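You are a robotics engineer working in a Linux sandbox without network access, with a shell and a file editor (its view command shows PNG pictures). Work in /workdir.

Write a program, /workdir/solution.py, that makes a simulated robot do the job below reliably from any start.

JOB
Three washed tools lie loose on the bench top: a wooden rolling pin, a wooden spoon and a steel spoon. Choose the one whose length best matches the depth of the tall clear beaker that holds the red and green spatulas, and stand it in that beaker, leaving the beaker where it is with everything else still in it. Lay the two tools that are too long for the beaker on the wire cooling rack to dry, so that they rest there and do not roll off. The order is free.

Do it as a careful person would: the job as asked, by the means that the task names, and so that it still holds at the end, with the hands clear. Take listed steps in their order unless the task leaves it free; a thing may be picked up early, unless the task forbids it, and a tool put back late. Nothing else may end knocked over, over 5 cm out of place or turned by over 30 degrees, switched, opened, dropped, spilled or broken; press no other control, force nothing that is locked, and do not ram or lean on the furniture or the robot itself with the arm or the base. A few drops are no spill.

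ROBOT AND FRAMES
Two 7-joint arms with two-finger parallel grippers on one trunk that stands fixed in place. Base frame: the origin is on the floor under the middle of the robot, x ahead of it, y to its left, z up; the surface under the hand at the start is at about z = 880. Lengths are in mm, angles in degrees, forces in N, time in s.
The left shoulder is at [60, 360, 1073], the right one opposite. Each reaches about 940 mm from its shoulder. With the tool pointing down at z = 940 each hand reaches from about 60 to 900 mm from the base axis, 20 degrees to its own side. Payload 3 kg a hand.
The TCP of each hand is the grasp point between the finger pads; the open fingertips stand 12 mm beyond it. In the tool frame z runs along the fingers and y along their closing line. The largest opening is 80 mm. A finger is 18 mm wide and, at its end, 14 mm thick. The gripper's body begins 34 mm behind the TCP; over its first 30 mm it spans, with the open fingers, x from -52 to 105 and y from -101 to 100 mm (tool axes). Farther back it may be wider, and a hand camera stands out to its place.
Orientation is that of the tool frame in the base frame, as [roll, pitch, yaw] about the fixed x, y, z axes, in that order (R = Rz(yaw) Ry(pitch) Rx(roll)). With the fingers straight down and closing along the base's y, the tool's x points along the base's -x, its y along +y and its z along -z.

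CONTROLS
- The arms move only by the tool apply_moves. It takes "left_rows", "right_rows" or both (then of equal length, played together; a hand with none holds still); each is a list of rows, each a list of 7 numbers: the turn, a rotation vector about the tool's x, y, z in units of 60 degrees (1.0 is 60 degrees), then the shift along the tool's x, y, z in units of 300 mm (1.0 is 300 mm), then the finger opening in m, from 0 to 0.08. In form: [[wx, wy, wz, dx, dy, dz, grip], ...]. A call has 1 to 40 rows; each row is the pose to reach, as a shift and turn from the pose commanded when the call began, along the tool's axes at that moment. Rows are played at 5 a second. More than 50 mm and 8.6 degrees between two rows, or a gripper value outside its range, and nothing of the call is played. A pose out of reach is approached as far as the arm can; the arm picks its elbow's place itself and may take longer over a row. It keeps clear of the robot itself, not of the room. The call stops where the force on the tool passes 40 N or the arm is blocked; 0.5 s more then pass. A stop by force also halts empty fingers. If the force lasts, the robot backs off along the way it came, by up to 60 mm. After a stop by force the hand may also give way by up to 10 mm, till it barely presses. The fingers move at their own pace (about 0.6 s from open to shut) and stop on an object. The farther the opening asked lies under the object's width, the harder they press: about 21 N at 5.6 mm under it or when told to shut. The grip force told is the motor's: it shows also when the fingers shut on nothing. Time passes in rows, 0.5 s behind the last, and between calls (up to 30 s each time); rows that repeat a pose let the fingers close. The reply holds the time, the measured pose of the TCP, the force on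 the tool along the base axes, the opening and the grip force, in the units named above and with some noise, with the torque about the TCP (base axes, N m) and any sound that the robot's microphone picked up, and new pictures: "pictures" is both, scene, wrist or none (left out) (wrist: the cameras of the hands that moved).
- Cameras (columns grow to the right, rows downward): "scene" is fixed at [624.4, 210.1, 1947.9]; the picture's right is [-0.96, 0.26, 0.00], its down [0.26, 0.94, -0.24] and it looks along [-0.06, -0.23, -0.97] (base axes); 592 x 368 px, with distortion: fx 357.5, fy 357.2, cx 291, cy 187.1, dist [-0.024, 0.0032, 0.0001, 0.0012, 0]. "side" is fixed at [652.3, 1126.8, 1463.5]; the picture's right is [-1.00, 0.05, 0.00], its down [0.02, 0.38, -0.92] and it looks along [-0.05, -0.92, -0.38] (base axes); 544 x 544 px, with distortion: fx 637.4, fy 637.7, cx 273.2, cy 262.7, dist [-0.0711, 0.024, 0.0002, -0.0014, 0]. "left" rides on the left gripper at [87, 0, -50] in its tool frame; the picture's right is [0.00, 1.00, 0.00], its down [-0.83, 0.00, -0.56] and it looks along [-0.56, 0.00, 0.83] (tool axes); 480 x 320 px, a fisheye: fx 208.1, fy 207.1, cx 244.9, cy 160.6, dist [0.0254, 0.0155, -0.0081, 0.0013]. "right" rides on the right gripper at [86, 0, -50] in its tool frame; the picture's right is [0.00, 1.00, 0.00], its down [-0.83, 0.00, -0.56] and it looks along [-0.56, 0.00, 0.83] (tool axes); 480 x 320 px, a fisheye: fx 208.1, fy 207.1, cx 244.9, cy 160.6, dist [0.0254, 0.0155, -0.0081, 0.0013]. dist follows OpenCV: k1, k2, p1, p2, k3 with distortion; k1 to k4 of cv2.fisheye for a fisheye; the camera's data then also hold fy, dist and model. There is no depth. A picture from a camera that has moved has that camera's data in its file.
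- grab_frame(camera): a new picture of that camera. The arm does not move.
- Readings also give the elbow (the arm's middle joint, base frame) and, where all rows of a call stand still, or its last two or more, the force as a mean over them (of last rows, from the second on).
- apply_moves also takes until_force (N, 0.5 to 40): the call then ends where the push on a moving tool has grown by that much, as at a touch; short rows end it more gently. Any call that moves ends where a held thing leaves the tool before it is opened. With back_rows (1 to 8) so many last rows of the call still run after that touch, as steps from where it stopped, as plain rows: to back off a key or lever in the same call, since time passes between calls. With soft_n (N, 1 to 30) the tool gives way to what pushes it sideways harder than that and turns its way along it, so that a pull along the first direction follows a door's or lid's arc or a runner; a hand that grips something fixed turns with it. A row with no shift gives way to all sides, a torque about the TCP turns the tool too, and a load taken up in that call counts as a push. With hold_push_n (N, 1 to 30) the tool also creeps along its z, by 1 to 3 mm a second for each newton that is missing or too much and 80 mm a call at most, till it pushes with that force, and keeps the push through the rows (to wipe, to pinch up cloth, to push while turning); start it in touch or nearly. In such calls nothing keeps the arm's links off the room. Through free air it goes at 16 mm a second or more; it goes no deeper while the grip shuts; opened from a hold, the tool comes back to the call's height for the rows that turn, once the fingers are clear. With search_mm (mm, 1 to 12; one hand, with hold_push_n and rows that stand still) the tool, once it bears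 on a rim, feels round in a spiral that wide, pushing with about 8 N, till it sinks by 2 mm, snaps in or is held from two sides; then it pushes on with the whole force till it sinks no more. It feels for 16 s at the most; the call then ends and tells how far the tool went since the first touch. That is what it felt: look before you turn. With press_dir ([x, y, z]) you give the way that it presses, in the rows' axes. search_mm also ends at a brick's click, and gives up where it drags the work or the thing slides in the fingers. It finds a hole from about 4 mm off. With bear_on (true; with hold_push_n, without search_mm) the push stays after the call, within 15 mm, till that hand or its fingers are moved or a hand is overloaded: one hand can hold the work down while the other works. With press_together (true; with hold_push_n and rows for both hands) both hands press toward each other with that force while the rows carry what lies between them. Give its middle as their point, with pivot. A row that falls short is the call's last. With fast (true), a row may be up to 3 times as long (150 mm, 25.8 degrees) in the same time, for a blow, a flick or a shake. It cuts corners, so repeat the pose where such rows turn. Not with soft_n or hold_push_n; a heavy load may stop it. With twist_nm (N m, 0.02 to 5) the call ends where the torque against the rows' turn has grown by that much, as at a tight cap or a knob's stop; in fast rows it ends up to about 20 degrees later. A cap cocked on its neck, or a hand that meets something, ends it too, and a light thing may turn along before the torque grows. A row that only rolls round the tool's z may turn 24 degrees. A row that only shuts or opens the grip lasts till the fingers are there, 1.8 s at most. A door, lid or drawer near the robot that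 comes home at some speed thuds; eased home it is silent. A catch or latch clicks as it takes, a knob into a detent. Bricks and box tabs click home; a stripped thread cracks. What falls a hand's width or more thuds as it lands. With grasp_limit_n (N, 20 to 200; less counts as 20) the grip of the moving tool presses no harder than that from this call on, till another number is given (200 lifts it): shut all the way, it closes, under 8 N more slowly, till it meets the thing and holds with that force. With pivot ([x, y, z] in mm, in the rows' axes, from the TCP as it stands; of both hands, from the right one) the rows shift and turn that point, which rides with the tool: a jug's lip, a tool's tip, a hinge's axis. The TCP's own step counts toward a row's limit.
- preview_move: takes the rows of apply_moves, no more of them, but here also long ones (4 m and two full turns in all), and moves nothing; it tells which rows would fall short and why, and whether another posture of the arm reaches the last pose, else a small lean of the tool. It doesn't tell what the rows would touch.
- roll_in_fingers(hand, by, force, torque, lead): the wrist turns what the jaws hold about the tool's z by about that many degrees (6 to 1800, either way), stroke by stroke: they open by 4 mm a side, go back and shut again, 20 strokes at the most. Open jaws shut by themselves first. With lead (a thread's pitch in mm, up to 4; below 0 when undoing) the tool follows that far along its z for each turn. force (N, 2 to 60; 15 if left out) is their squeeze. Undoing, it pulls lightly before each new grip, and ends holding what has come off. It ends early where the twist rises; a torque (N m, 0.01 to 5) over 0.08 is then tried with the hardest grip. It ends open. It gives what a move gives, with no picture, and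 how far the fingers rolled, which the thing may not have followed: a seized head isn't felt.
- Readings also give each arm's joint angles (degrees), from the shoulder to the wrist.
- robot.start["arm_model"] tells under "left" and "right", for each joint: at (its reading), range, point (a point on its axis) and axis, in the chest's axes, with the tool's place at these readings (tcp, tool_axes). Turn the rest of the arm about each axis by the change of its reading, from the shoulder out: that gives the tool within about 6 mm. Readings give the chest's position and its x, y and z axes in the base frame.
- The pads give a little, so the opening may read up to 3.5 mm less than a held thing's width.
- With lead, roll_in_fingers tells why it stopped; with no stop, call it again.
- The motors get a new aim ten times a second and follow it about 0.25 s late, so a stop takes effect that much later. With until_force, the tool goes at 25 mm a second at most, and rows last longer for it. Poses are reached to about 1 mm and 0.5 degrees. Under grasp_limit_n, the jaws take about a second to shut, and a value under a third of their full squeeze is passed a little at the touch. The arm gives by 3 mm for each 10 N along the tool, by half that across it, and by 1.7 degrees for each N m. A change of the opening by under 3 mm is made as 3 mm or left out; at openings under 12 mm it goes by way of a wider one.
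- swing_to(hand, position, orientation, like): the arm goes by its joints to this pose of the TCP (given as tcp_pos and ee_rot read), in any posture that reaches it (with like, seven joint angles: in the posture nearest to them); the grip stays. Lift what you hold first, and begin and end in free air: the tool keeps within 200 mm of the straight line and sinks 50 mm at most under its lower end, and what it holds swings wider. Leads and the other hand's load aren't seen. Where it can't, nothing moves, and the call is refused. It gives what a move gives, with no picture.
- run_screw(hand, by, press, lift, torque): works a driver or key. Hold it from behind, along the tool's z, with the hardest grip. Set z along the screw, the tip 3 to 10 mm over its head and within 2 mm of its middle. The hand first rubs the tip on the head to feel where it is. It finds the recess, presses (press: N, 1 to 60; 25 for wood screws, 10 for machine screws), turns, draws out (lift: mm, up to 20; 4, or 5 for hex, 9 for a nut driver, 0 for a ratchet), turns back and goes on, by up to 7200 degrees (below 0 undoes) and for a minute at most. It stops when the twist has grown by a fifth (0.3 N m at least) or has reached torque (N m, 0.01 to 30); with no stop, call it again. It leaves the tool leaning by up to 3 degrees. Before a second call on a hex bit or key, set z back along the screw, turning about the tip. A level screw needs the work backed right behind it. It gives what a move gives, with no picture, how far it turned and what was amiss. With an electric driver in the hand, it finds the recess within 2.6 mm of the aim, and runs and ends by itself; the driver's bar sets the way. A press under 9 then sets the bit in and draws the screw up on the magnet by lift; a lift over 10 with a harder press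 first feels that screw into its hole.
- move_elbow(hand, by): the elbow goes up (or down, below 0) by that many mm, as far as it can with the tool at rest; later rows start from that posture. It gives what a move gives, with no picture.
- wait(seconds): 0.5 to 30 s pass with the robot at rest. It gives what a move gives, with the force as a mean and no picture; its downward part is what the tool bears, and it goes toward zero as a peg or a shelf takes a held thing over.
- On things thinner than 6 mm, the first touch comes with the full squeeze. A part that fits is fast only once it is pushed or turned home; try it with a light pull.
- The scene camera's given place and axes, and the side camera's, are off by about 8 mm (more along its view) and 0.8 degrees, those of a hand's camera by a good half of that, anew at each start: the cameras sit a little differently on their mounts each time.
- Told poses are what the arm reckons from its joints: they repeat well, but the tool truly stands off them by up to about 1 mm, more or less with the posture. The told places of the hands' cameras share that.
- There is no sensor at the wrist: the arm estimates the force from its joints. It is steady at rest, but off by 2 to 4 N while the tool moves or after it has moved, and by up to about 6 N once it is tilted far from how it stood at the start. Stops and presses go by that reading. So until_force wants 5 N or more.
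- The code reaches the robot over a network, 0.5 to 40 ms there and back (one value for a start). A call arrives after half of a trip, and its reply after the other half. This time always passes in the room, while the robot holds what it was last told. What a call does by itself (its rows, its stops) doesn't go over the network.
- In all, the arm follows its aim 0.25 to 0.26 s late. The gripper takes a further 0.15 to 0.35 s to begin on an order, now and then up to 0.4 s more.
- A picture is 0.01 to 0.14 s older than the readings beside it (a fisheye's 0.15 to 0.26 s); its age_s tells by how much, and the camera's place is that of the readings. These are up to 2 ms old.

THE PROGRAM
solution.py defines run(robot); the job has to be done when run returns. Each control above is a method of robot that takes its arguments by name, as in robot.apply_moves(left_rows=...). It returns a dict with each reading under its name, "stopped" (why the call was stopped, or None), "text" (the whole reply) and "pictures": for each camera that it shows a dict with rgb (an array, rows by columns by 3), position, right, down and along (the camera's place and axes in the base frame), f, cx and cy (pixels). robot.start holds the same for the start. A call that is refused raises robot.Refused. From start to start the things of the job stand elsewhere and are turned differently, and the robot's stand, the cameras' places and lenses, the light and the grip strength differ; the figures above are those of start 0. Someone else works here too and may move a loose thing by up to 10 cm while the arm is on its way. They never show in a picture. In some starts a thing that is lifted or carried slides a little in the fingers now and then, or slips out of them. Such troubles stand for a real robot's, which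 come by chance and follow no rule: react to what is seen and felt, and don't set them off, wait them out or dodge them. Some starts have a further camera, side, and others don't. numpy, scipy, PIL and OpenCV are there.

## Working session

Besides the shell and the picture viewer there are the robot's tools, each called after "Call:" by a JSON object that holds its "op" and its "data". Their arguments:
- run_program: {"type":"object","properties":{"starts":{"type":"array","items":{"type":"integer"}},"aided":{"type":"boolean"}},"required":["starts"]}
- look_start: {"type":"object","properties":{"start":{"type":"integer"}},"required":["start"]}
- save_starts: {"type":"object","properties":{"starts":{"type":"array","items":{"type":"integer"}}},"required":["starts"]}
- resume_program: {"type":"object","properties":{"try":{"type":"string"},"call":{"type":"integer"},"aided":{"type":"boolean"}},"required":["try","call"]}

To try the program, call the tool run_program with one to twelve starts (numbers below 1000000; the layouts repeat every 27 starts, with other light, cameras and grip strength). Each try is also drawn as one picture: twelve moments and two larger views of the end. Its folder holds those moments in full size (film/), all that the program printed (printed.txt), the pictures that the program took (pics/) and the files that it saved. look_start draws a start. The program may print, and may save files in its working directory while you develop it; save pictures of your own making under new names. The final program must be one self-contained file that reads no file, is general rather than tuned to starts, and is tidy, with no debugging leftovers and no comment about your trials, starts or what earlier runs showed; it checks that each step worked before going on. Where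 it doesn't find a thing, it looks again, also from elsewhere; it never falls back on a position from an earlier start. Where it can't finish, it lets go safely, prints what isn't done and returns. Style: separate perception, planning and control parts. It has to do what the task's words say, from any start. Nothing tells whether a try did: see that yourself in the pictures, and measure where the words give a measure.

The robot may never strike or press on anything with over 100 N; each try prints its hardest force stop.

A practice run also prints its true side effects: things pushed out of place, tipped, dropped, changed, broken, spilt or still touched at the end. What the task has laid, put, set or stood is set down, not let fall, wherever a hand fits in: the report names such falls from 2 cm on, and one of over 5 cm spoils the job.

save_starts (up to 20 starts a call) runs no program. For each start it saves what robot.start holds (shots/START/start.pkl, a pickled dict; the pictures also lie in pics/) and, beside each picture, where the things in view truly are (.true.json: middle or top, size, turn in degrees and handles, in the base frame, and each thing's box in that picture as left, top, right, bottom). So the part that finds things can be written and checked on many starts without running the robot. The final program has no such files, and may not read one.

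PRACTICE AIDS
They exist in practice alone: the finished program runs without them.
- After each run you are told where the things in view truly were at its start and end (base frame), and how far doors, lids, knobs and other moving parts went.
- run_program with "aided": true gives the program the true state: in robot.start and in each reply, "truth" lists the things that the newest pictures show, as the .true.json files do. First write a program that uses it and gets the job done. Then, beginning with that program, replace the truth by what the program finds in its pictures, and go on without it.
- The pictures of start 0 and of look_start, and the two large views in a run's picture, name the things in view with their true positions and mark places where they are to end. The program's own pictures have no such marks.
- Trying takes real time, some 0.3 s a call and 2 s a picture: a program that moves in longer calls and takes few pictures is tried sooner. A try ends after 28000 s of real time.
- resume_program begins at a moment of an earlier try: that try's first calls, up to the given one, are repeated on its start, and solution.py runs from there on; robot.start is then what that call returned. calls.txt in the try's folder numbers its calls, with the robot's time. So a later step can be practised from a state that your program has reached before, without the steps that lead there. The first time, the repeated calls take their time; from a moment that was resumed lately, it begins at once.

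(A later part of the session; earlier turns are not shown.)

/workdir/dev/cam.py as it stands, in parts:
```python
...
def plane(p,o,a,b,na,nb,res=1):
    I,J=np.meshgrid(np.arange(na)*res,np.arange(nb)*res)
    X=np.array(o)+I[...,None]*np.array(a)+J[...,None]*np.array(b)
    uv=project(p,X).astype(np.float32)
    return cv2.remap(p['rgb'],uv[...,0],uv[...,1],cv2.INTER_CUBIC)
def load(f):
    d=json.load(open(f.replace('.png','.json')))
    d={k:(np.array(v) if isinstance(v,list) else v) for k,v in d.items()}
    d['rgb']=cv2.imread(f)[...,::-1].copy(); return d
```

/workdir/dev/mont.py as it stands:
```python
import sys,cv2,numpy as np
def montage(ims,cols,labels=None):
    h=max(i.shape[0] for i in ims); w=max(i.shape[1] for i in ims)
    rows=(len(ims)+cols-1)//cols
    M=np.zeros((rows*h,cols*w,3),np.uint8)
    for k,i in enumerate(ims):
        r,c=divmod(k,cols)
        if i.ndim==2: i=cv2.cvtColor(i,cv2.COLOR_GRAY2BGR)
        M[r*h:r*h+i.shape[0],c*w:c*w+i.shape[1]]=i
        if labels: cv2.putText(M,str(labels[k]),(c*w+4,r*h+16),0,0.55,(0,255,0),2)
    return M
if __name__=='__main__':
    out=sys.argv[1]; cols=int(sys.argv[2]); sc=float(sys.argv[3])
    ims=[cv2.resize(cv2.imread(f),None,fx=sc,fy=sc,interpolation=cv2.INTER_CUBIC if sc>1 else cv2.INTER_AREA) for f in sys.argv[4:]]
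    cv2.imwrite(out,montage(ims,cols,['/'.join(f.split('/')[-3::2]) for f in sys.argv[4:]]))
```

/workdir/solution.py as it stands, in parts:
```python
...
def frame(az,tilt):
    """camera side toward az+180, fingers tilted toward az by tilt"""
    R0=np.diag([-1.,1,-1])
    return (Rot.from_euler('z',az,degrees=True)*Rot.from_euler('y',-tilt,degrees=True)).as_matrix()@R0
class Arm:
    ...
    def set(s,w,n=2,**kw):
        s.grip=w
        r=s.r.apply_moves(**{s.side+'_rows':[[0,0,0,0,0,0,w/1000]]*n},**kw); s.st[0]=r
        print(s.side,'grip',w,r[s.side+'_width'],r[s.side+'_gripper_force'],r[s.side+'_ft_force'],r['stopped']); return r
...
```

```bash
cd /workdir; python3 - <<'E'
import sys; sys.path.insert(0,'dev')
from cam import *
from mont import montage
# rectified close-ups of steel spoon and wood tools for outline models
ims=[]
for f,z in (('027',888),('030',888),('035',888)):
    p=load(f'runs/003_start0/pics/{f}_left.png')
    im=plane(p,[450-35,-45-110,z],[0,1,0],[1,0,0],880,280,0.25)
    im=np.clip(255*(im/255.)**0.6,0,255).astype(np.uint8)[...,::-1].copy()
    for k in range(0,880,40): cv2.line(im,(k,0),(k,8),(0,255,0)); cv2.putText(im,str(110-k//4),(k,22),0,0.35,(0,255,0))
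    ims.append(im)
cv2.imwrite('/tmp/a.png',montage(ims,1))
E
python3 dev/mont.py /tmp/m.png 3 1.0 runs/006_start0/pics/*_{left,right}.png runs/007_start0/pics/{030_left,035_left,038_right,041_left,047_left}.png; ls runs/006_start0/pics/*png
```

```text
runs/006_start0/pics/000_left.png
runs/006_start0/pics/000_right.png
runs/006_start0/pics/000_scene.png
runs/006_start0/pics/000_side.png
runs/006_start0/pics/003_right.png
runs/006_start0/pics/010_right.png
runs/006_start0/pics/012_right.png
runs/006_start0/pics/013_scene.png
runs/006_start0/pics/015_right.png
runs/006_start0/pics/016_right.png
runs/006_start0/pics/019_left.png
runs/006_start0/pics/021_left.png
runs/006_start0/pics/022_side.png
runs/006_start0/pics/025_left.png
runs/006_start0/pics/026_right.png
runs/006_start0/pics/027_side.png
```

View /tmp/a.png

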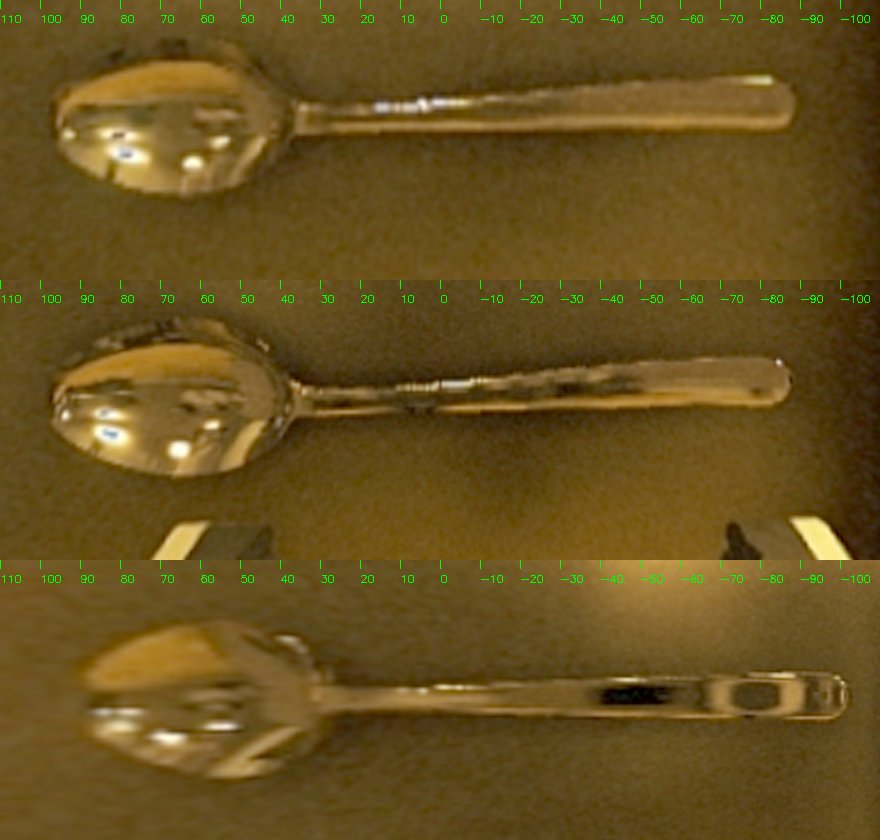

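View /tmp/m.png

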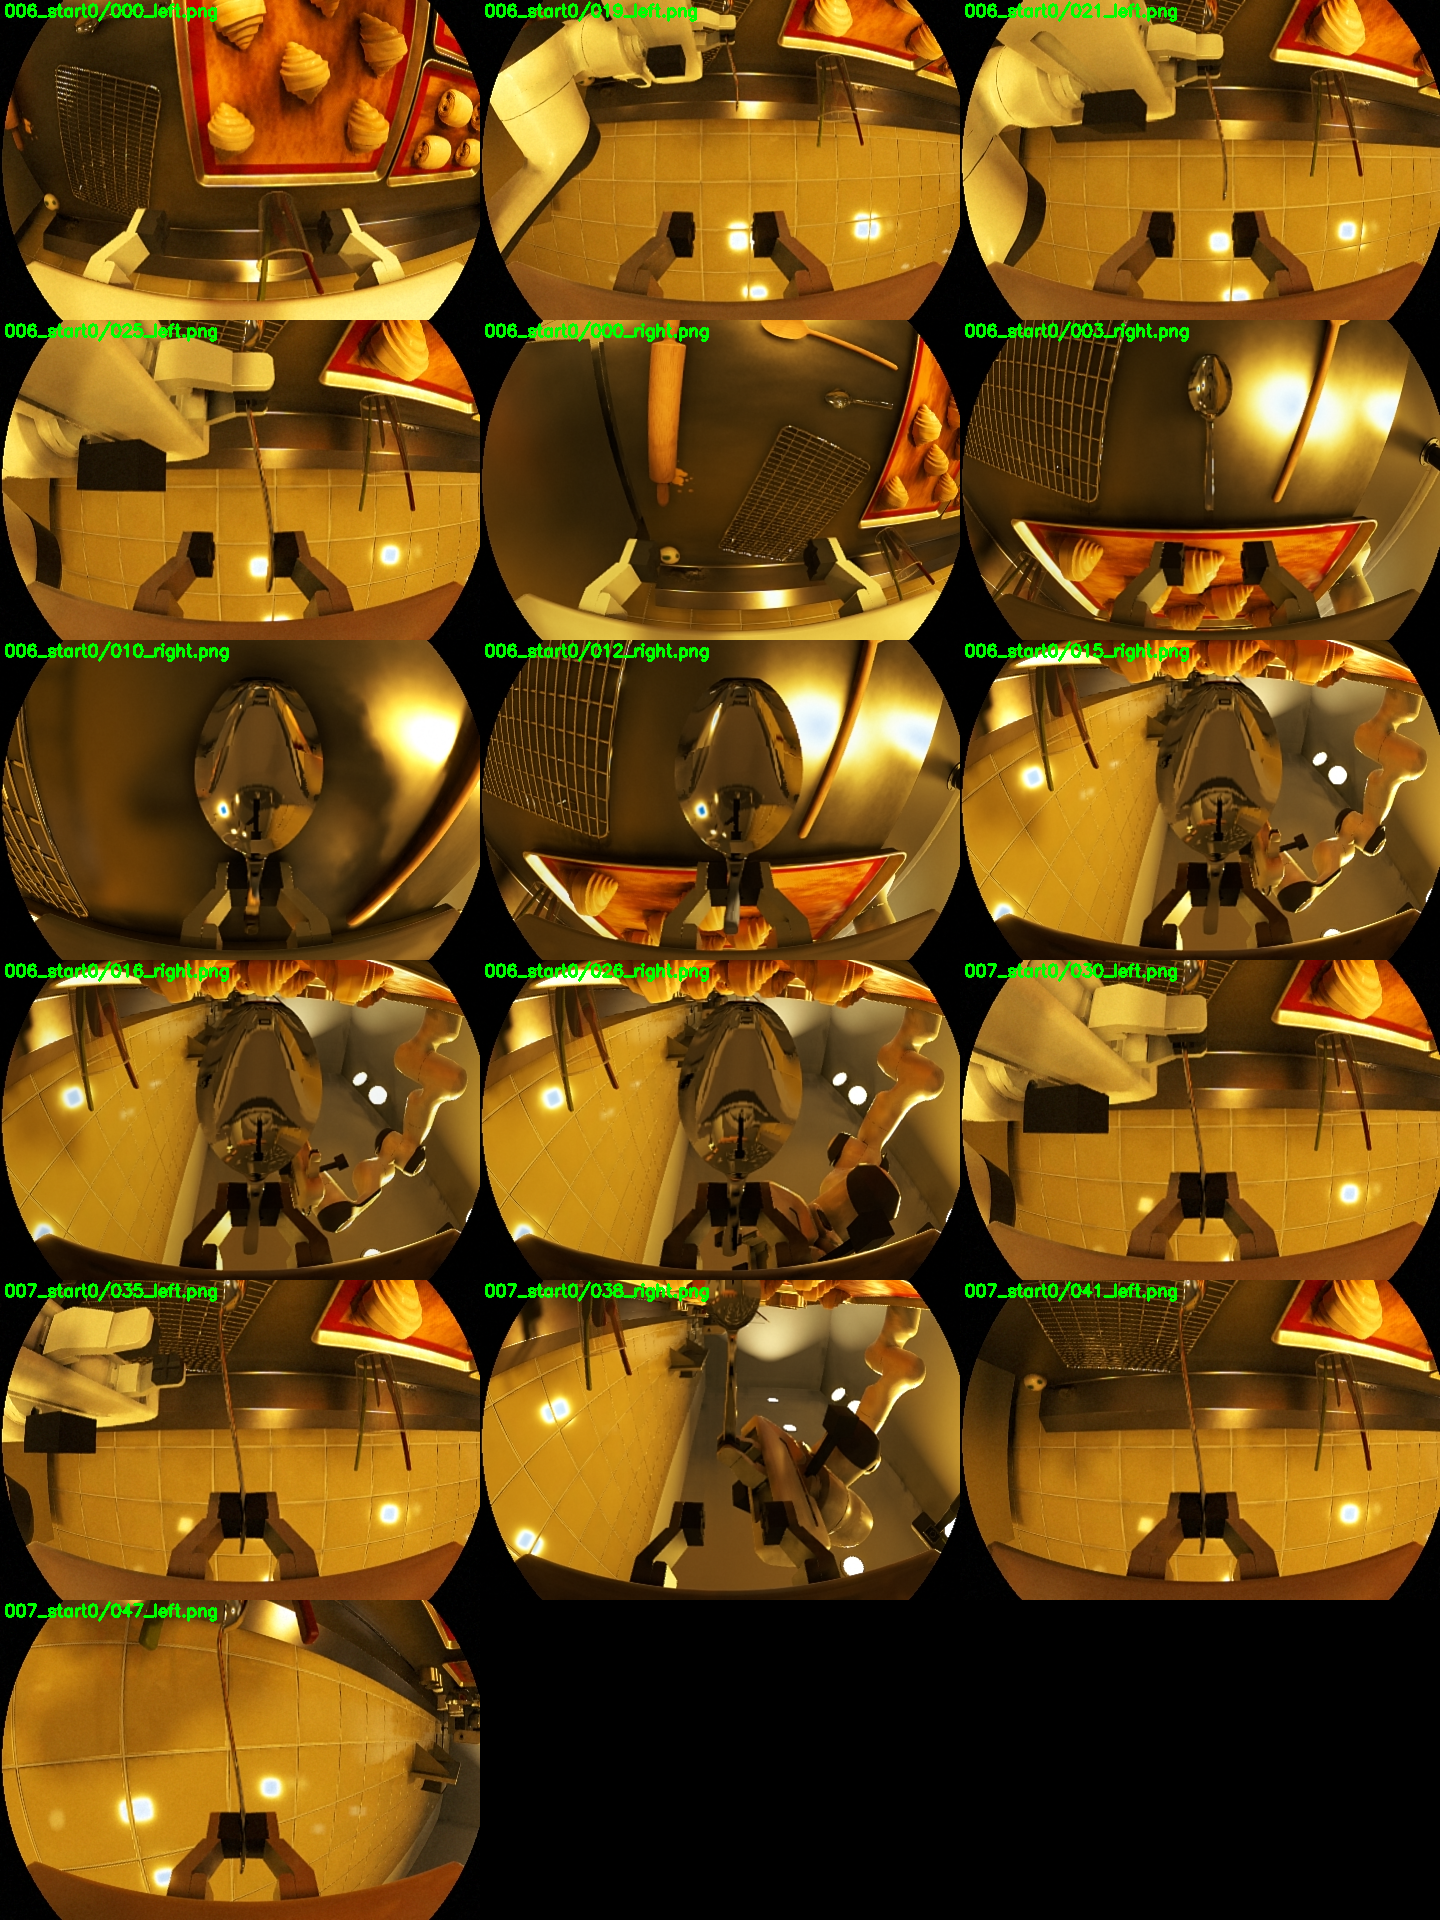

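```bash
cd /workdir; df -h /workdir | tail -1; mkdir -p src; cat > src/a_head.py <<'E'
"""Stand the washed tool that fits in the tall beaker and lay the two longer ones on the rack.

Lengths are in mm and angles in degrees, in the robot's base frame. The file has four parts:
geometry, perception, planning and control.
"""
import itertools
import math
from dataclasses import dataclass, field, replace

import cv2
import numpy as np
from scipy.spatial.transform import Rotation

# --------------------------------------------------------------------------------------------
# Geometry
# --------------------------------------------------------------------------------------------

UP = np.array([0.0, 0.0, 1.0])
BENCH_Z = 880.0
RACK_HEIGHT = 18.0
RACK_SIZE = (400.0, 260.0)
FINGERTIP = 12.0
RIGHT_SHOULDER = np.array([60.0, -360.0, 1073.0])


def heading(angle):
    """The level unit vector at this angle from the base's x."""
    return np.array([math.cos(math.radians(angle)), math.sin(math.radians(angle)), 0.0])


def bearing(vector):
    return math.degrees(math.atan2(vector[1], vector[0]))


def wrap(angle, period=360.0):
    return (angle + period / 2) % period - period / 2


def level_distance(a, b):
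    return math.hypot(a[0] - b[0], a[1] - b[1])


def at_height(point, z):
    return np.array([point[0], point[1], z], dtype=float)


@dataclass(frozen=True, eq=False)
class Pose:
    """A hand's pose. With no tilt and roll the fingers point down and the camera looks toward az.

    tilt leans the fingers toward az and roll toward az + 90. az is not wrapped, so that it also
    tells which way round the wrist has turned.
    """
    at: np.ndarray
    az: float
    tilt: float = 0.0
    roll: float = 0.0

    @property
    def axes(self):
        turn = Rotation.from_euler("ZYX", [self.az, -self.tilt, self.roll], degrees=True)
        return turn.as_matrix() @ np.diag([-1.0, 1.0, -1.0])

    def moved(self, shift):
        return replace(self, at=self.at + shift)

    def backed(self, distance):
        return self.moved(-distance * self.axes[:, 2])

    def raised_to(self, z):
        return replace(self, at=at_height(self.at, z))

    def toward(self, other, share):
        return Pose(self.at + share * (other.at - self.at),
                    self.az + share * (other.az - self.az),
                    self.tilt + share * (other.tilt - self.tilt),
                    self.roll + share * (other.roll - self.roll))


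@dataclass(frozen=True, eq=False)
class Place:
    """Where a thing lies: the point under its middle, on what bears it, and its long axis."""
    at: np.ndarray
    yaw: float
    score: float = 0.0

    def point(self, along=0.0, across=0.0, up=0.0):
        return self.at + along * heading(self.yaw) + across * heading(self.yaw + 90) + up * UP

    def local(self, points):
        """Points of the base frame as (along, across, up)."""
        axes = np.array([heading(self.yaw), heading(self.yaw + 90), UP])
        return (np.asarray(points) - self.at) @ axes.T

    def world(self, points):
        axes = np.array([heading(self.yaw), heading(self.yaw + 90), UP])
        return np.asarray(points) @ axes + self.at


@dataclass(frozen=True, eq=False)
class Tool:
    """A washed tool. Its profile has rows of (place along it, half width, height of that edge)."""
    name: str
    profile: tuple
    wooden: bool
    top: float
    grip_places: tuple
    grip_height: float
    grip_widths: tuple
    opening: float

    @property
    def length(self):
        return self.profile[-1][0] - self.profile[0][0]


ROLLING_PIN = Tool(
    "rolling pin",
    ((-210, 7, 27.5), (-202, 11, 27.5), (-165, 12, 27.5), (-133, 10, 27.5), (-130, 26, 27.5),
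     (-120, 27.5, 27.5), (120, 27.5, 27.5), (130, 26, 27.5), (133, 10, 27.5), (165, 12, 27.5),
     (202, 11, 27.5), (210, 7, 27.5)),
    wooden=True, top=55.0, grip_places=(0.0,), grip_height=30.0, grip_widths=(49.0, 60.0),
    opening=80.0)
WOODEN_SPOON = Tool(
    "wooden spoon",
    ((-149.5, 3, 6.5), (-145, 6.5, 6.5), (70, 6, 7), (80, 9, 9), (90, 18, 11), (102, 23, 12),
     (114, 24, 12), (128, 21.5, 12), (140, 15, 12), (149.5, 4, 12)),
    wooden=True, top=16.0, grip_places=(15.0, -15.0, 45.0, -45.0), grip_height=0.0,
    grip_widths=(8.0, 17.0), opening=40.0)
STEEL_SPOON = Tool(
    "steel spoon",
    ((-94.5, 3, 15), (-90, 6, 15), (-70, 6, 14), (-30, 4.5, 9), (5, 3.2, 5), (29, 3.2, 5),
     (33, 6, 7), (39, 13, 8), (48, 17.5, 9), (60, 19.5, 10), (74, 17.5, 11), (85, 12.5, 12),
     (92, 6.5, 12), (94.5, 2, 12)),
    wooden=False, top=18.0, grip_places=(5.5,), grip_height=0.0, grip_widths=(3.0, 12.0),
    opening=34.0)
TOOLS = (STEEL_SPOON, WOODEN_SPOON, ROLLING_PIN)


@dataclass(frozen=True, eq=False)
class Beaker:
    """rim is the middle of its mouth; az runs away from the robot, between the two spatulas."""
    rim: np.ndarray
    radius: float
    az: float
    handle_tips: tuple

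    @property
    def floor_z(self):
        return BENCH_Z + 4.0

    @property
    def depth(self):
        return self.rim[2] - self.floor_z


@dataclass(frozen=True, eq=False)
class Block:
    """An upright box that the hands have to keep out of."""
    place: Place
    length: float
    width: float
    top: float

    def distance(self, points):
        local = self.place.local(points)
        beside = np.abs(local[..., :2]) - (self.length / 2, self.width / 2)
        above = np.asarray(points)[..., 2] - self.top
        return np.maximum(beside.max(axis=-1), above)


@dataclass
class Scene:
    """What is known of the bench."""
    tools: dict = field(default_factory=dict)
    rack: Place = None
    trays: list = field(default_factory=list)
    beaker: Beaker = None


class Setback(Exception):
    """A step did not work; the job looks round again and goes on from what it sees."""
E
cat > src/c_plan.py <<'E'


# --------------------------------------------------------------------------------------------
# Planning
# --------------------------------------------------------------------------------------------

SAFE_GAP = 6.0
HANDOVER_GRIP = 20.0
HANDOVER_TILT = 52.0
BEAKER_TILT = 57.0


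def tool_for(beaker):
    """The tool whose length best matches the beaker's depth."""
    return min(TOOLS, key=lambda tool: abs(tool.length - beaker.depth))


def tool_blocks(tool, place):
    """Boxes round the stretches of a lying tool."""
    blocks = []
    for (a, half_a, _), (b, half_b, _) in zip(tool.profile, tool.profile[1:]):
        half = max(half_a, half_b)
        top = tool.top / 2 + half if tool is ROLLING_PIN else tool.top
        middle = Place(place.point((a + b) / 2), place.yaw)
        blocks.append(Block(middle, b - a, 2 * half, place.at[2] + top))
    return blocks


def obstacles(scene, but=None, with_rack=True):
    blocks = list(scene.trays)
    if scene.rack and with_rack:
        blocks.append(Block(scene.rack, *RACK_SIZE, BENCH_Z + RACK_HEIGHT))
    if scene.beaker:
        top = max(tip[2] for tip in scene.beaker.handle_tips)
        blocks.append(Block(Place(scene.beaker.rim, scene.beaker.az), 120.0, 150.0, top))
    for tool, place in scene.tools.items():
        if tool is not but:
            blocks += tool_blocks(tool, place)
    return blocks


def hand_points(pose, opening):
    """Points on the fingers and on the underside of the gripper's body and camera."""
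    half = opening / 2
    fingers = [(x, side * y, z) for side in (-1, 1) for x in (-9, 9)
               for y, z in ((half, FINGERTIP), (half + 14, FINGERTIP), (half + 26, -18))]
    body = [(x, y, -34) for x in (-32, 0, 32) for y in np.linspace(-101, 101, 13)]
    camera = [(x, y, -38) for x in (-52, 55, 80, 105) for y in (-30, 0, 30)]
    return np.array(fingers + body + camera, dtype=float) @ pose.axes.T + pose.at


def clearance(points, blocks):
    return min((block.distance(points).min() for block in blocks), default=math.inf)


def rests_on_rack(place, rack, margin=25.0):
    along, across, _ = rack.local(place.at)
    return abs(along) < RACK_SIZE[0] / 2 - margin and abs(across) < RACK_SIZE[1] / 2 - margin


def lies_safely(tool, place, rack):
    """Whether the tool lies on the rack, well away from the edges that it could roll off."""
    bearing_length = 130.0 if tool is ROLLING_PIN else tool.length / 2
    ends = rack.local([place.point(-bearing_length), place.point(bearing_length)])
    inside = np.abs(ends[:, :2]) < np.array(RACK_SIZE) / 2 - 12.0
    return bool(inside.all()) and rests_on_rack(place, rack, 60.0 if tool is ROLLING_PIN else 25.0)


def wrist_turns(yaw, period, at):
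    """The right hand's headings along yaw at this place, the most relaxed for its wrist first."""
    relaxed = bearing(at - RIGHT_SHOULDER) + 45.0
    first = relaxed + wrap(yaw - relaxed, period)
    return [first, first - math.copysign(period, first - relaxed)]


def outward_roll(az, at):
    """+1 or -1: the sign of the roll that leans the fingers away from the right shoulder."""
    return math.copysign(1.0, heading(az + 90) @ (at - RIGHT_SHOULDER))


@dataclass(frozen=True, eq=False)
class Grasp:
    """A hand's pose on a tool, with where along the tool it holds and the room that it has."""
    pose: Pose
    along: float
    opening: float
    room: float


def grasps(tool, scene, bowl_to_camera=False):
    """The right hand's ways to take a tool, the best first."""
    place = scene.tools[tool]
    blocks = obstacles(scene, but=tool, with_rack=place.at[2] < BENCH_Z + RACK_HEIGHT / 2)
    turns = wrist_turns(place.yaw + 180, 360 if bowl_to_camera else 180, place.at)
    rolls = (0.0, 8.0, -8.0, 15.0, -15.0) if tool.wooden else (0.0,)
    openings = (tool.opening,) if tool is ROLLING_PIN else (tool.opening, tool.opening - 12)
    options = []
    for (i, along), (j, az), roll, opening in itertools.product(
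            enumerate(tool.grip_places), enumerate(turns), rolls, openings):
        lean = math.radians(abs(roll))
        tips = FINGERTIP * math.cos(lean) + (opening / 2 + 14) * math.sin(lean)
        pose = Pose(place.point(along, up=max(tool.grip_height, tips + 1.5)), az, 0.0, roll)
        if pose.at[2] - place.at[2] > max(tool.grip_height, tool.top + 1.0):
            continue
        room = clearance(hand_points(pose, opening), blocks)
        cost = i + j + abs(roll) / 4 + (tool.opening - opening) / 6 + 5 * max(0, SAFE_GAP - room)
        options.append((cost, Grasp(pose, along, opening, room)))
    return [grasp for _, grasp in sorted(options, key=lambda option: option[0])]


def next_tool(waiting, scene):
    """The first waiting tool that the hand has room to take; else the one with the most room."""
    rooms = {tool: grasps(tool, scene, not tool.wooden)[0].room for tool in waiting}
    return max(waiting, key=lambda tool: min(rooms[tool], SAFE_GAP))


def inspection_pose(tool, grasp):
    """From here the hand's camera has the whole tool before it."""
    back, height = {ROLLING_PIN: (70, 150), WOODEN_SPOON: (45, 150), STEEL_SPOON: (0, 120)}[tool]
    pose = grasp.pose
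    return Pose(pose.at - back * heading(pose.az) + height * UP, pose.az)


def lying_room(tool, place, scene):
    """The level gap that a tool would have from all other things, the rack aside."""
    points = [place.point(along, side * half) for along, half in outline_steps(tool, 15.0)
              for side in (-1, 1)]
    return clearance(at_level(points, -math.inf), obstacles(scene, but=tool, with_rack=False))


def outline_steps(tool, step):
    places, halves, _ = np.array(tool.profile, dtype=float).T
    along = np.linspace(places[0], places[-1], int(tool.length / step) + 1)
    return zip(along, np.interp(along, places, halves))


def at_level(points, z):
    points = np.array(points, dtype=float)
    points[:, 2] = max(z, 0.0)
    return points


def rack_placements(tool, grasp, flipped, scene):
    """The right hand's poses that lay a held tool along the rack, the best first.

    The pin goes down the middle, farthest from the edges, and the spoon on the robot's side of
    it. flipped tells that the tool's own heading is opposite to the hand's.
    """
    rack = scene.rack
    near = math.copysign(1.0, heading(rack.yaw + 90) @ (RIGHT_SHOULDER - rack.at))
    lanes = (-8, 10, -30, 30, -50) if tool is ROLLING_PIN else (76, -76, 60, -60, 88, -88, 30, -30)
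    slack = (0, -25, 25, -45, 45) if tool is ROLLING_PIN else (0, -25, 25)
    height = grasp.pose.at[2] - scene.tools[tool].at[2]
    blocks = obstacles(scene, but=tool, with_rack=False)
    options = []
    for (i, lane), (j, shift) in itertools.product(enumerate(lanes), enumerate(slack)):
        middle = at_height(rack.point(shift, near * lane), BENCH_Z + RACK_HEIGHT)
        for k, az in enumerate(wrist_turns(rack.yaw, 180, middle)):
            place = Place(middle, az + 180 * flipped)
            gap = lying_room(tool, place, scene)
            for lean in (0.0, 7.0, 14.0, -7.0, -14.0):
                pose = Pose(place.point(grasp.along, up=height), az, 0.0,
                            grasp.pose.roll + lean * outward_roll(az, middle))
                if abs(pose.roll) > 15.0:
                    continue
                room = clearance(hand_points(pose, release_opening(tool)), blocks)
                stretch = level_distance(pose.backed(300).at, RIGHT_SHOULDER) - 760.0
                cost = (2 * i + 1.5 * j + k / 2 + abs(lean) / 7 + max(0, stretch) / 8
                        + 2 * max(0, 12 - room) + max(0, 25 - gap))
                if room > 2.0 and gap > 5.0:
                    options.append((cost, pose))
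    return [pose for _, pose in sorted(options, key=lambda option: option[0])]


def release_opening(tool):
    return tool.grip_widths[1] + 10.0


def free_spot(scene, but):
    """The place on the open bench before the right arm that is farthest from other things."""
    spots = np.array([(x, y, 0.0) for x in range(380, 581, 20) for y in range(-260, 101, 20)])
    gaps = np.min([block.distance(spots) for block in obstacles(scene, but)], axis=0)
    return at_height(spots[np.argmax(np.minimum(gaps, 180.0) - 0.05 * np.abs(spots[:, 1]))],
                     BENCH_Z)


def carry_path(tool, start, goal, scene):
    """A low way for a level tool from the lifted start to above the goal.

    The tool turns only where there is room for its ends.
    """
    lying = [place.at[2] + other.top for other, place in scene.tools.items() if other is not tool]
    floor = max([BENCH_Z + 28.0] + lying)
    z = floor + 14.0 + max(tool.grip_height, FINGERTIP + 2.0)
    turning = np.array([min(goal.at[0], 600.0), goal.at[1], z])
    return [start.raised_to(z), replace(start, at=turning), Pose(turning, goal.az),
            goal.raised_to(z)]


def handover_poses(tool, along, scene):
    """Poses of the right hand, which holds the tool upright, and of the left one at its top end."""
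    spot = free_spot(scene, tool)
    giver = Pose(np.array([580.0, min(max(spot[1], -120.0), 60.0), BENCH_Z + 215.0]), 90.0, 90.0)
    reach = along - tool.profile[0][0] - HANDOVER_GRIP
    return giver, Pose(giver.at + reach * UP + (0.0, 6.0, 0.0), 0.0, HANDOVER_TILT)


def beaker_view(beaker):
    """From here the left camera sees the beaker's rim and both spatulas."""
    return Pose(beaker.rim - 150.0 * heading(beaker.az) + 165.0 * UP, beaker.az, BEAKER_TILT)


def beaker_path(beaker, hang):
    """Poses of the left hand that lower a tool, whose tip is hang below the TCP, into the beaker.

    The tool goes down beside the middle, where the scraper stands, and the hand stays on the
    robot's side, so that its body passes the spatulas' handles and the rim.
    """
    def pose(back, z, tilt):
        at = beaker.rim - back * heading(beaker.az) + 17.0 * heading(beaker.az + 90)
        return Pose(at_height(at, z), beaker.az, tilt)

    rim_z = beaker.rim[2]
    return (pose(50.0, rim_z + hang + 25.0, BEAKER_TILT + 7.0),
            pose(39.0, rim_z + hang - 42.0, BEAKER_TILT + 3.0),
            pose(26.0, rim_z + 58.0, BEAKER_TILT),
            pose(24.0, max(beaker.floor_z + hang - 2.0, rim_z - 1.0), BEAKER_TILT))
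E
cat > src/d_control.py <<'E'


# --------------------------------------------------------------------------------------------
# Control
# --------------------------------------------------------------------------------------------

ROWS_PER_CALL = 40
TOUCH_N = 6.0


class Arm:
    """Moves one hand along poses and keeps its readings."""

    def __init__(self, robot, side):
        self.robot, self.side = robot, side
        self.reading = robot.start
        self.opening = self.width
        turn = Rotation.from_matrix(self.axes @ np.diag([-1.0, 1.0, -1.0]))
        az, pitch, roll = turn.as_euler("ZYX", degrees=True)
        self.pose = Pose(self.at, az, -pitch, roll)

    @property
    def at(self):
        return np.array(self.reading[self.side + "_tcp_pos"], dtype=float)

    @property
    def axes(self):
        angles = self.reading[self.side + "_ee_rot"]
        return Rotation.from_euler("xyz", angles, degrees=True).as_matrix()

    @property
    def width(self):
        return float(self.reading[self.side + "_width"])

    def _steps(self, waypoints, step, turn):
        steps, last = [], self.pose
        for pose in waypoints:
            swing = math.hypot(abs(pose.az - last.az) + abs(pose.roll - last.roll),
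                               pose.tilt - last.tilt)
            count = math.ceil(max(np.linalg.norm(pose.at - last.at) / step, swing / turn, 1e-3))
            steps += [last.toward(pose, (k + 1) / count) for k in range(count)]
            last = pose
        return steps

    def _rows(self, poses):
        at, axes = self.at, self.axes
        rows = []
        for pose in poses:
            turn = Rotation.from_matrix(axes.T @ pose.axes).as_rotvec(degrees=True)
            shift = axes.T @ (pose.at - at)
            rows.append([float(v) for v in (*turn / 60, *shift / 300, self.opening / 1000)])
        return {self.side + "_rows": rows}

    def can_reach(self, *waypoints):
        rows = self._rows(self._steps(waypoints, 250.0, 45.0))
        return "every row is in reach" in self.robot.preview_move(**rows)["text"]

    def try_move(self, *waypoints, step=40.0, turn=7.5, **stops):
        """Follows the waypoints and returns why it stopped short, or None."""
        steps = self._steps(waypoints, step, turn)
        steps.append(steps[-1])
        while steps:
            part, steps = steps[:ROWS_PER_CALL // 2], steps[ROWS_PER_CALL // 2:]
            self.reading = self.robot.apply_moves(**self._rows(part), **stops)
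            miss = self._miss(part[-1])
            self.pose = replace(min([self.pose] + part, key=self._miss), at=self.at)
            if self.reading["stopped"] or miss > 15.0:
                return self.reading["stopped"] or f"the {self.side} hand fell short"
        self.pose = waypoints[-1]
        return None

    def _miss(self, pose):
        turn = Rotation.from_matrix(self.axes.T @ pose.axes).magnitude()
        return np.linalg.norm(pose.at - self.at) + 150.0 * turn

    def move(self, *waypoints, **options):
        stopped = self.try_move(*waypoints, **options)
        if stopped:
            raise Setback(stopped)

    def feel(self, *waypoints, step=3.0, force=TOUCH_N):
        """Moves gently and returns whether the hand, or what it holds, touched something."""
        stopped = self.try_move(*waypoints, step=step, until_force=force)
        if stopped and "force" not in stopped:
            raise Setback(stopped)
        return bool(stopped)

    def grip(self, opening):
        """Sets the opening, waits for the fingers and returns the width that they have."""
        self.opening = opening
        rows = [[0.0] * 6 + [opening / 1000]] * 4
        self.reading = self.robot.apply_moves(**{self.side + "_rows": rows})
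        return self.width

    def holds(self, widths):
        return self.opening == 0 and widths[0] <= self.width <= widths[1]


class Job:
    """Does the task step by step, and looks at the bench again after every step."""

    ROUNDS = 12
    TRAVEL_Z = BENCH_Z + 150.0
    RIGHT_VIEWS = (Pose(np.array([480.0, -200.0, 1260.0]), 0.0, -12.0),
                   Pose(np.array([720.0, -200.0, 1240.0]), 0.0, -4.0))
    LEFT_REST = Pose(np.array([560.0, 260.0, 1270.0]), 0.0, 10.0)

    def __init__(self, robot):
        self.robot = robot
        self.left, self.right = Arm(robot, "left"), Arm(robot, "right")
        self.eyes = Eyes(robot)
        self.scene = Scene()
        self.done = set()

    def run(self):
        self.left.move(self.LEFT_REST)
        self.survey()
        self.find_beaker()
        short = tool_for(self.scene.beaker)
        for _ in range(self.ROUNDS):
            waiting = [tool for tool in TOOLS if tool not in self.done and tool in self.scene.tools]
            if not waiting:
                break
            tool = next_tool(waiting, self.scene)
            try:
                if tool is short:
                    self.stand_in_beaker(tool)
                else:
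                    self.lay_on_rack(tool)
            except Setback as setback:
                print(f"{tool.name}: {setback}")
                self.let_go()
            self.survey()
            for tool, place in self.scene.tools.items():
                if tool is not short and lies_safely(tool, place, self.scene.rack):
                    self.done.add(tool)
                else:
                    self.done.discard(tool)

    # Looking

    def survey(self):
        views = []
        order = sorted(self.RIGHT_VIEWS, key=lambda pose: level_distance(pose.at, self.right.at))
        for pose in order:
            self.right.move(pose)
            views.append(self.eyes.look(self.right))
        views += [self.eyes.look(self.left), self.eyes.overhead()]
        self.eyes.survey(self.scene, views)

    def find_beaker(self):
        self.eyes.beaker(self.scene, [self.eyes.look(self.left)])
        b = self.scene.beaker
        self.left.move(Pose(at_height(b.rim - 170.0 * heading(0), 1200.0), 0.0, 45.0))
        self.eyes.beaker(self.scene, [self.eyes.look(self.left)])
        self.left.move(beaker_view(b))
        self.eyes.beaker(self.scene, [self.eyes.look(self.left)])
        self.left.move(Pose(at_height(b.rim - 120.0 * heading(b.az - 25), 1097.0), b.az - 25, 57.0))
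        self.eyes.beaker(self.scene, [self.eyes.look(self.left)])
        self.left.move(beaker_view(b), self.LEFT_REST)

    # Taking and laying

    def reachable_grasp(self, tool, bowl_to_camera):
        for grasp in grasps(tool, self.scene, bowl_to_camera)[:8]:
            if grasp.room > 0 and self.right.can_reach(inspection_pose(tool, grasp), grasp.pose):
                return grasp
        return None

    def pick(self, tool, bowl_to_camera=False):
        """Takes a tool with the right hand and returns the grasp."""
        arm = self.right
        for _ in range(4):
            grasp = self.reachable_grasp(tool, bowl_to_camera)
            if grasp is None:
                raise Setback("no grasp is in reach")
            arm.opening = grasp.opening
            arm.move(inspection_pose(tool, grasp))
            if self.eyes.track(self.scene, tool, self.eyes.look(arm)) > 20.0:
                continue
            grasp = self.reachable_grasp(tool, bowl_to_camera) or grasp
            arm.opening = grasp.opening
            arm.move(grasp.pose.backed(tool.top + 22.0), step=30.0)
            if self.eyes.track(self.scene, tool, self.eyes.look(arm)) < 5.0:
                break
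            arm.move(arm.pose.backed(60.0))
        else:
            raise Setback("it does not keep still")
        if tool.grip_height:
            blocked = arm.feel(grasp.pose, step=5.0, force=8.0)
        else:
            arm.feel(grasp.pose.backed(5.0), step=5.0) or arm.feel(grasp.pose.backed(-6.0), step=2.0)
            blocked = arm.at[2] > grasp.pose.at[2] + 4.0
            arm.move(grasp.pose.raised_to(arm.at[2] + 1.5))
        if blocked:
            raise Setback("the fingers met something on the way down")
        self.eyes.look(arm)
        arm.grip(0.0)
        if not arm.holds(tool.grip_widths):
            raise Setback(f"the fingers shut to {arm.width:.1f} mm")
        grasp = replace(grasp, pose=arm.pose)
        arm.move(grasp.pose.moved(20.0 * UP), step=8.0)
        self.check_hold(arm, tool.grip_widths)
        self.eyes.look(arm)
        return grasp

    @staticmethod
    def check_hold(arm, widths):
        if not arm.holds(widths):
            raise Setback("it slipped out of the fingers")

    def set_down(self, tool, goal):
        """Lowers the right hand till the tool bears on something, lets go and backs off."""
        arm = self.right
        arm.move(goal.moved(12.0 * UP), step=10.0)
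        self.check_hold(arm, tool.grip_widths)
        if not arm.feel(goal.moved(-10.0 * UP), step=2.0):
            raise Setback("nothing bore it where it was to lie")
        arm.move(arm.pose.moved(0.7 * UP))
        arm.grip(release_opening(tool))
        self.eyes.look(arm)
        arm.move(arm.pose.backed(tool.top + 15.0), step=10.0)
        arm.move(arm.pose.raised_to(self.TRAVEL_Z))

    def lay_on_rack(self, tool):
        arm = self.right
        grasp = self.pick(tool)
        flipped = abs(wrap(self.scene.tools[tool].yaw - grasp.pose.az)) > 90
        for goal in rack_placements(tool, grasp, flipped, self.scene)[:25]:
            path = carry_path(tool, arm.pose, goal, self.scene)
            if arm.can_reach(*path, goal):
                break
        else:
            raise Setback("no place on the rack is in reach")
        arm.move(*path[:-1], step=25.0, turn=6.0)
        self.eyes.look(arm)
        self.eyes.look(self.left)
        self.eyes.overhead()
        arm.move(path[-1], step=25.0)
        self.eyes.look(arm)
        self.set_down(tool, goal)

    def turn_on_bench(self, tool):
        """Lays the tool anew, turned so that the wrist can take it the right way round."""
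        arm = self.right
        grasp = self.pick(tool)
        flipped = abs(wrap(self.scene.tools[tool].yaw - grasp.pose.az)) > 90
        spot = free_spot(self.scene, tool)
        height = grasp.pose.at[2] - self.scene.tools[tool].at[2]
        goal = Pose(spot + height * UP, 90.0 if flipped else 150.0)
        arm.move(*carry_path(tool, arm.pose, goal, self.scene), step=25.0)
        self.set_down(tool, goal)

    # Standing a tool in the beaker

    def stand_in_beaker(self, tool):
        if self.reachable_grasp(tool, True) is None:
            self.turn_on_bench(tool)
            return
        grasp = self.pick(tool, bowl_to_camera=True)
        hang = self.hand_over(tool, grasp)
        self.lower_into_beaker(tool, hang)
        self.done.add(tool)
        del self.scene.tools[tool]

    def hand_over(self, tool, grasp):
        """Passes the tool to the left hand and returns how far its tip hangs below that TCP."""
        left, right = self.left, self.right
        giver, taker = handover_poses(tool, grasp.along, self.scene)
        left.opening = 40.0
        waiting = taker.backed(130.0).moved(30.0 * UP)
        left.move(waiting)
        self.eyes.look(left)
        left.move(taker.backed(55.0))
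        self.eyes.look(left)
        left.move(waiting.moved(np.array([0.0, 200.0, 0.0])))
        lifted = right.pose.raised_to(BENCH_Z + 90.0)
        right.move(lifted, Pose(at_height(giver.at, BENCH_Z + 150.0), giver.az), giver, step=30.0)
        self.check_hold(right, tool.grip_widths)
        self.eyes.look(right)
        left.move(waiting, taker.backed(55.0))
        self.eyes.look(left)
        left.move(taker, step=10.0)
        self.eyes.look(left)
        left.grip(0.0)
        self.check_hold(left, (1.0, 6.0))
        right.grip(30.0)
        right.move(giver.backed(40.0), step=10.0)
        right.move(giver.backed(110.0).moved(60.0 * UP))
        self.eyes.look(right)
        self.eyes.look(left)
        self.check_hold(left, (1.0, 6.0))
        return tool.length - HANDOVER_GRIP

    def lower_into_beaker(self, tool, hang):
        arm = self.left
        arm.move(beaker_view(self.scene.beaker), step=30.0)
        self.eyes.beaker(self.scene, [self.eyes.look(arm)])
        above, inside, low, standing = beaker_path(self.scene.beaker, hang)
        arm.move(arm.pose.raised_to(above.at[2]), above, step=20.0)
        self.eyes.look(arm)
        self.check_hold(arm, (1.0, 6.0))
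        if arm.feel(inside, step=5.0):
            raise Setback("it met something at the beaker's mouth")
        self.eyes.look(arm)
        arm.feel(low, standing, step=4.0)
        self.eyes.look(arm)
        if arm.at[2] > standing.at[2] + 15.0:
            raise Setback("it met something in the beaker")
        arm.grip(20.0)
        arm.move(arm.pose.backed(60.0).moved(10.0 * UP), step=10.0)
        self.eyes.look(arm)
        b = self.scene.beaker
        arm.opening = 80.0
        arm.move(Pose(at_height(b.rim - 120.0 * heading(b.az - 25), 1097.0), b.az - 25, 57.0))
        self.eyes.look(arm)
        arm.move(beaker_view(b))
        self.eyes.look(arm)
        arm.move(self.LEFT_REST)

    # Ending

    def let_go(self):
        for arm in (self.right, self.left):
            if arm.opening == 0:
                arm.grip(min(80.0, arm.width + 20.0))
            arm.try_move(arm.pose.backed(60.0))
            arm.try_move(arm.pose.raised_to(max(arm.at[2], self.TRAVEL_Z + 100)))
        self.left.try_move(self.LEFT_REST)


def run(robot):
    job = Job(robot)
    try:
        job.run()
    except (Setback, robot.Refused) as trouble:
        print(f"Stopped: {trouble}")
        job.let_go()
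    for tool in TOOLS:
        if tool not in job.done:
            print(f"Not done: the {tool.name} is not in its place.")
E
cat > dev/aid.py <<'E'

import pickle, sys
LOG=[]
NAMES={'rolling pin':ROLLING_PIN,'wooden spoon':WOODEN_SPOON,'spoon':STEEL_SPOON}
class Eyes:
    def __init__(s,robot): s.robot=robot; s.T={}; s.merge(robot.start)
    def merge(s,r):
        s.seen=set(); sp=[]
        for t in r.get('truth') or []:
            s.T[t['name']]=t; s.seen.add(t['name'])
            if t['name']=='spatula': sp.append(t)
        if len(sp)==2: s.T['spatulas']=sp
    def grab(s,cam,arm=None):
        r=s.robot.grab_frame(camera=cam); s.merge(r)
        f=sys._getframe(2); pic={k:v for k,v in r['pictures'][cam].items() if k!='rgb'}
        LOG.append(dict(cam=cam,tag=f.f_code.co_name,line=f.f_lineno,tool=getattr(f.f_locals.get('tool'),'name',None),pic=pic,T=dict(s.T),seen=s.seen,at=arm and arm.at,axes=arm and arm.axes,width=arm and arm.width,t=arm and arm.reading['time_s']))
        pickle.dump(LOG,open('log.pkl','wb'))
        return s.seen
    def look(s,arm): return s.grab(arm.side,arm)
    def overhead(s): return s.grab('scene')
    def place(s,t): 
        return Place(np.array([*t['centre'][:2],898.0 if t['foot_top_z'][0]>892 else 880.0]),t['yaw'])
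    def survey(s,scene,views):
        T=s.T
        scene.rack=Place(np.array([*T['rack']['top'][:2],880.0]),T['rack']['yaw'])
        t=T['large baking tray']; p=s.place(t)
        scene.trays=[Block(p,654,451,905),Block(p,654-80,451-80,955)]
        for n,tool in NAMES.items():
            if n in T and T[n]['foot_top_z'][1]<1000: scene.tools[tool]=s.place(T[n])
            else: scene.tools.pop(tool,None)
    def track(s,scene,tool,view):
        n=[k for k,v in NAMES.items() if v is tool][0]
        new=s.place(s.T[n]); old=scene.tools[tool]; scene.tools[tool]=new
        d=level_distance(new.at,old.at)+abs(wrap(new.yaw-old.yaw))
        if d>2 or n not in view: print('moved',n,round(d),n in view,len(LOG))
        return d
    def beaker(s,scene,views):
        T=s.T
        if 'tool beaker' in T: c=np.array([*T['tool beaker']['centre'][:2],1052.0])
        else: c=np.array([*T['large baking tray']['centre'][:2],1052.0])+(404,-36,0)
        scene.beaker=Beaker(c,56.0,32.0,tuple(c+k*58*heading(122)+80*UP for k in (-1,1)))
E
cat > dev/trace.py <<'E'

_tm=Arm.try_move; TRACE=open('trace.txt','w')
def _try_move(s,*w,**k):
    r=_tm(s,*w,**k); d=s.reading; p=w[-1]; f=sys._getframe(1)
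    while f.f_code.co_name in('move','feel'): f=f.f_back
    print(d['time_s'],f.f_code.co_name,s.side,np.round(p.at).astype(int),round(p.az),round(p.tilt),round(p.roll),'err',np.round(s.at-p.at,1),'q',np.round(d[s.side+'_joint angles']).astype(int),'el',np.round(d[s.side+'_elbow']).astype(int),'F',d[s.side+'_ft_force'],'w',s.width,r or '',file=TRACE,flush=True)
    if r and 'as much as was asked' not in r: print('STOP',d['time_s'],f.f_code.co_name,r[:150])
    return r
Arm.try_move=_try_move
E
cat src/a_head.py src/c_plan.py src/d_control.py dev/aid.py dev/trace.py > solution.py; python3 -c "import solution"
```

```text
/dev/vda        252G  1.6G   80G   2% /
```

Call:
{"op": "run_program", "data": {"starts": [0], "aided": true}}

```text
start 0: the program ran to its end; ended at 152 s after 145 calls; force stops 1, the hardest at 40 N; side effects: none; picture: runs/008_start0/film.png
truly, at the start (base frame, mm): spoon middle [450.0, -45.0, 889.0], turned -90.0 degrees; beaker top [890.0, 253.0, 884.0], turned -90.0 degrees; rolling pin middle [492.0, -436.0, 908.0], turned -9.0 degrees; rack top [739.0, -159.0, 898.0], turned -20.0 degrees; wooden spoon middle [343.0, -118.0, 888.0], turned -98.0 degrees; raw croissant middle [686.0, 148.0, 908.0]; raw croissant middle [573.0, 271.0, 908.0]; raw croissant middle [476.0, 164.0, 907.0]; large baking tray middle [486.0, 289.0, 893.0], turned 1.0 degrees; stiff baking liner middle [486.0, 289.0, 882.0], turned 1.0 degrees; spatula middle [866.0, 285.0, 1008.0], turned -60.0 degrees; raw croissant middle [410.0, 295.0, 909.0]; raw croissant middle [664.0, 414.0, 911.0]; spatula middle [911.0, 220.0, 1008.0], turned 122.0 degrees; raw croissant middle [503.0, 410.0, 907.0]; tool beaker middle [890.0, 253.0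, 966.0], turned -90.0 degrees
truly, at the end (base frame, mm): spoon middle [853.0, 252.0, 978.0], turned 30.0 degrees; beaker top [885.0, 258.0, 884.0], turned -87.0 degrees; rolling pin middle [742.0, -151.0, 926.0], turned -20.0 degrees; rack top [739.0, -159.0, 898.0], turned -20.0 degrees; wooden spoon middle [713.0, -230.0, 906.0], turned 160.0 degrees; raw croissant middle [573.0, 271.0, 908.0]; raw croissant middle [476.0, 164.0, 907.0]; large baking tray middle [486.0, 289.0, 893.0], turned 1.0 degrees; raw croissant middle [410.0, 295.0, 909.0]; raw croissant middle [503.0, 410.0, 907.0]; stiff baking liner middle [486.0, 289.0, 882.0], turned 1.0 degrees; raw croissant middle [686.0, 148.0, 908.0]; raw croissant middle [664.0, 414.0, 911.0]; spatula middle [860.0, 289.0, 1008.0], turned -58.0 degrees; spatula middle [906.0, 225.0, 1008.0], turned 122.0 degrees; tool beaker middle [885.0, 258.0, 966.0], turned -87.0 degrees
truly, parts that move: oven temperature dial turns from 0 (shut) to 260 (open) degrees: 0 at the start, 0 to 0 on the way, 0 at the end
moved spoon 64 True 10
moved spoon 28 True 11
STOP 94.8 pick stopped in row 5 (right hand): the force on the tool passed its limit at 40 N (the readings are from after the stop); the commanded pose is now the me
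```

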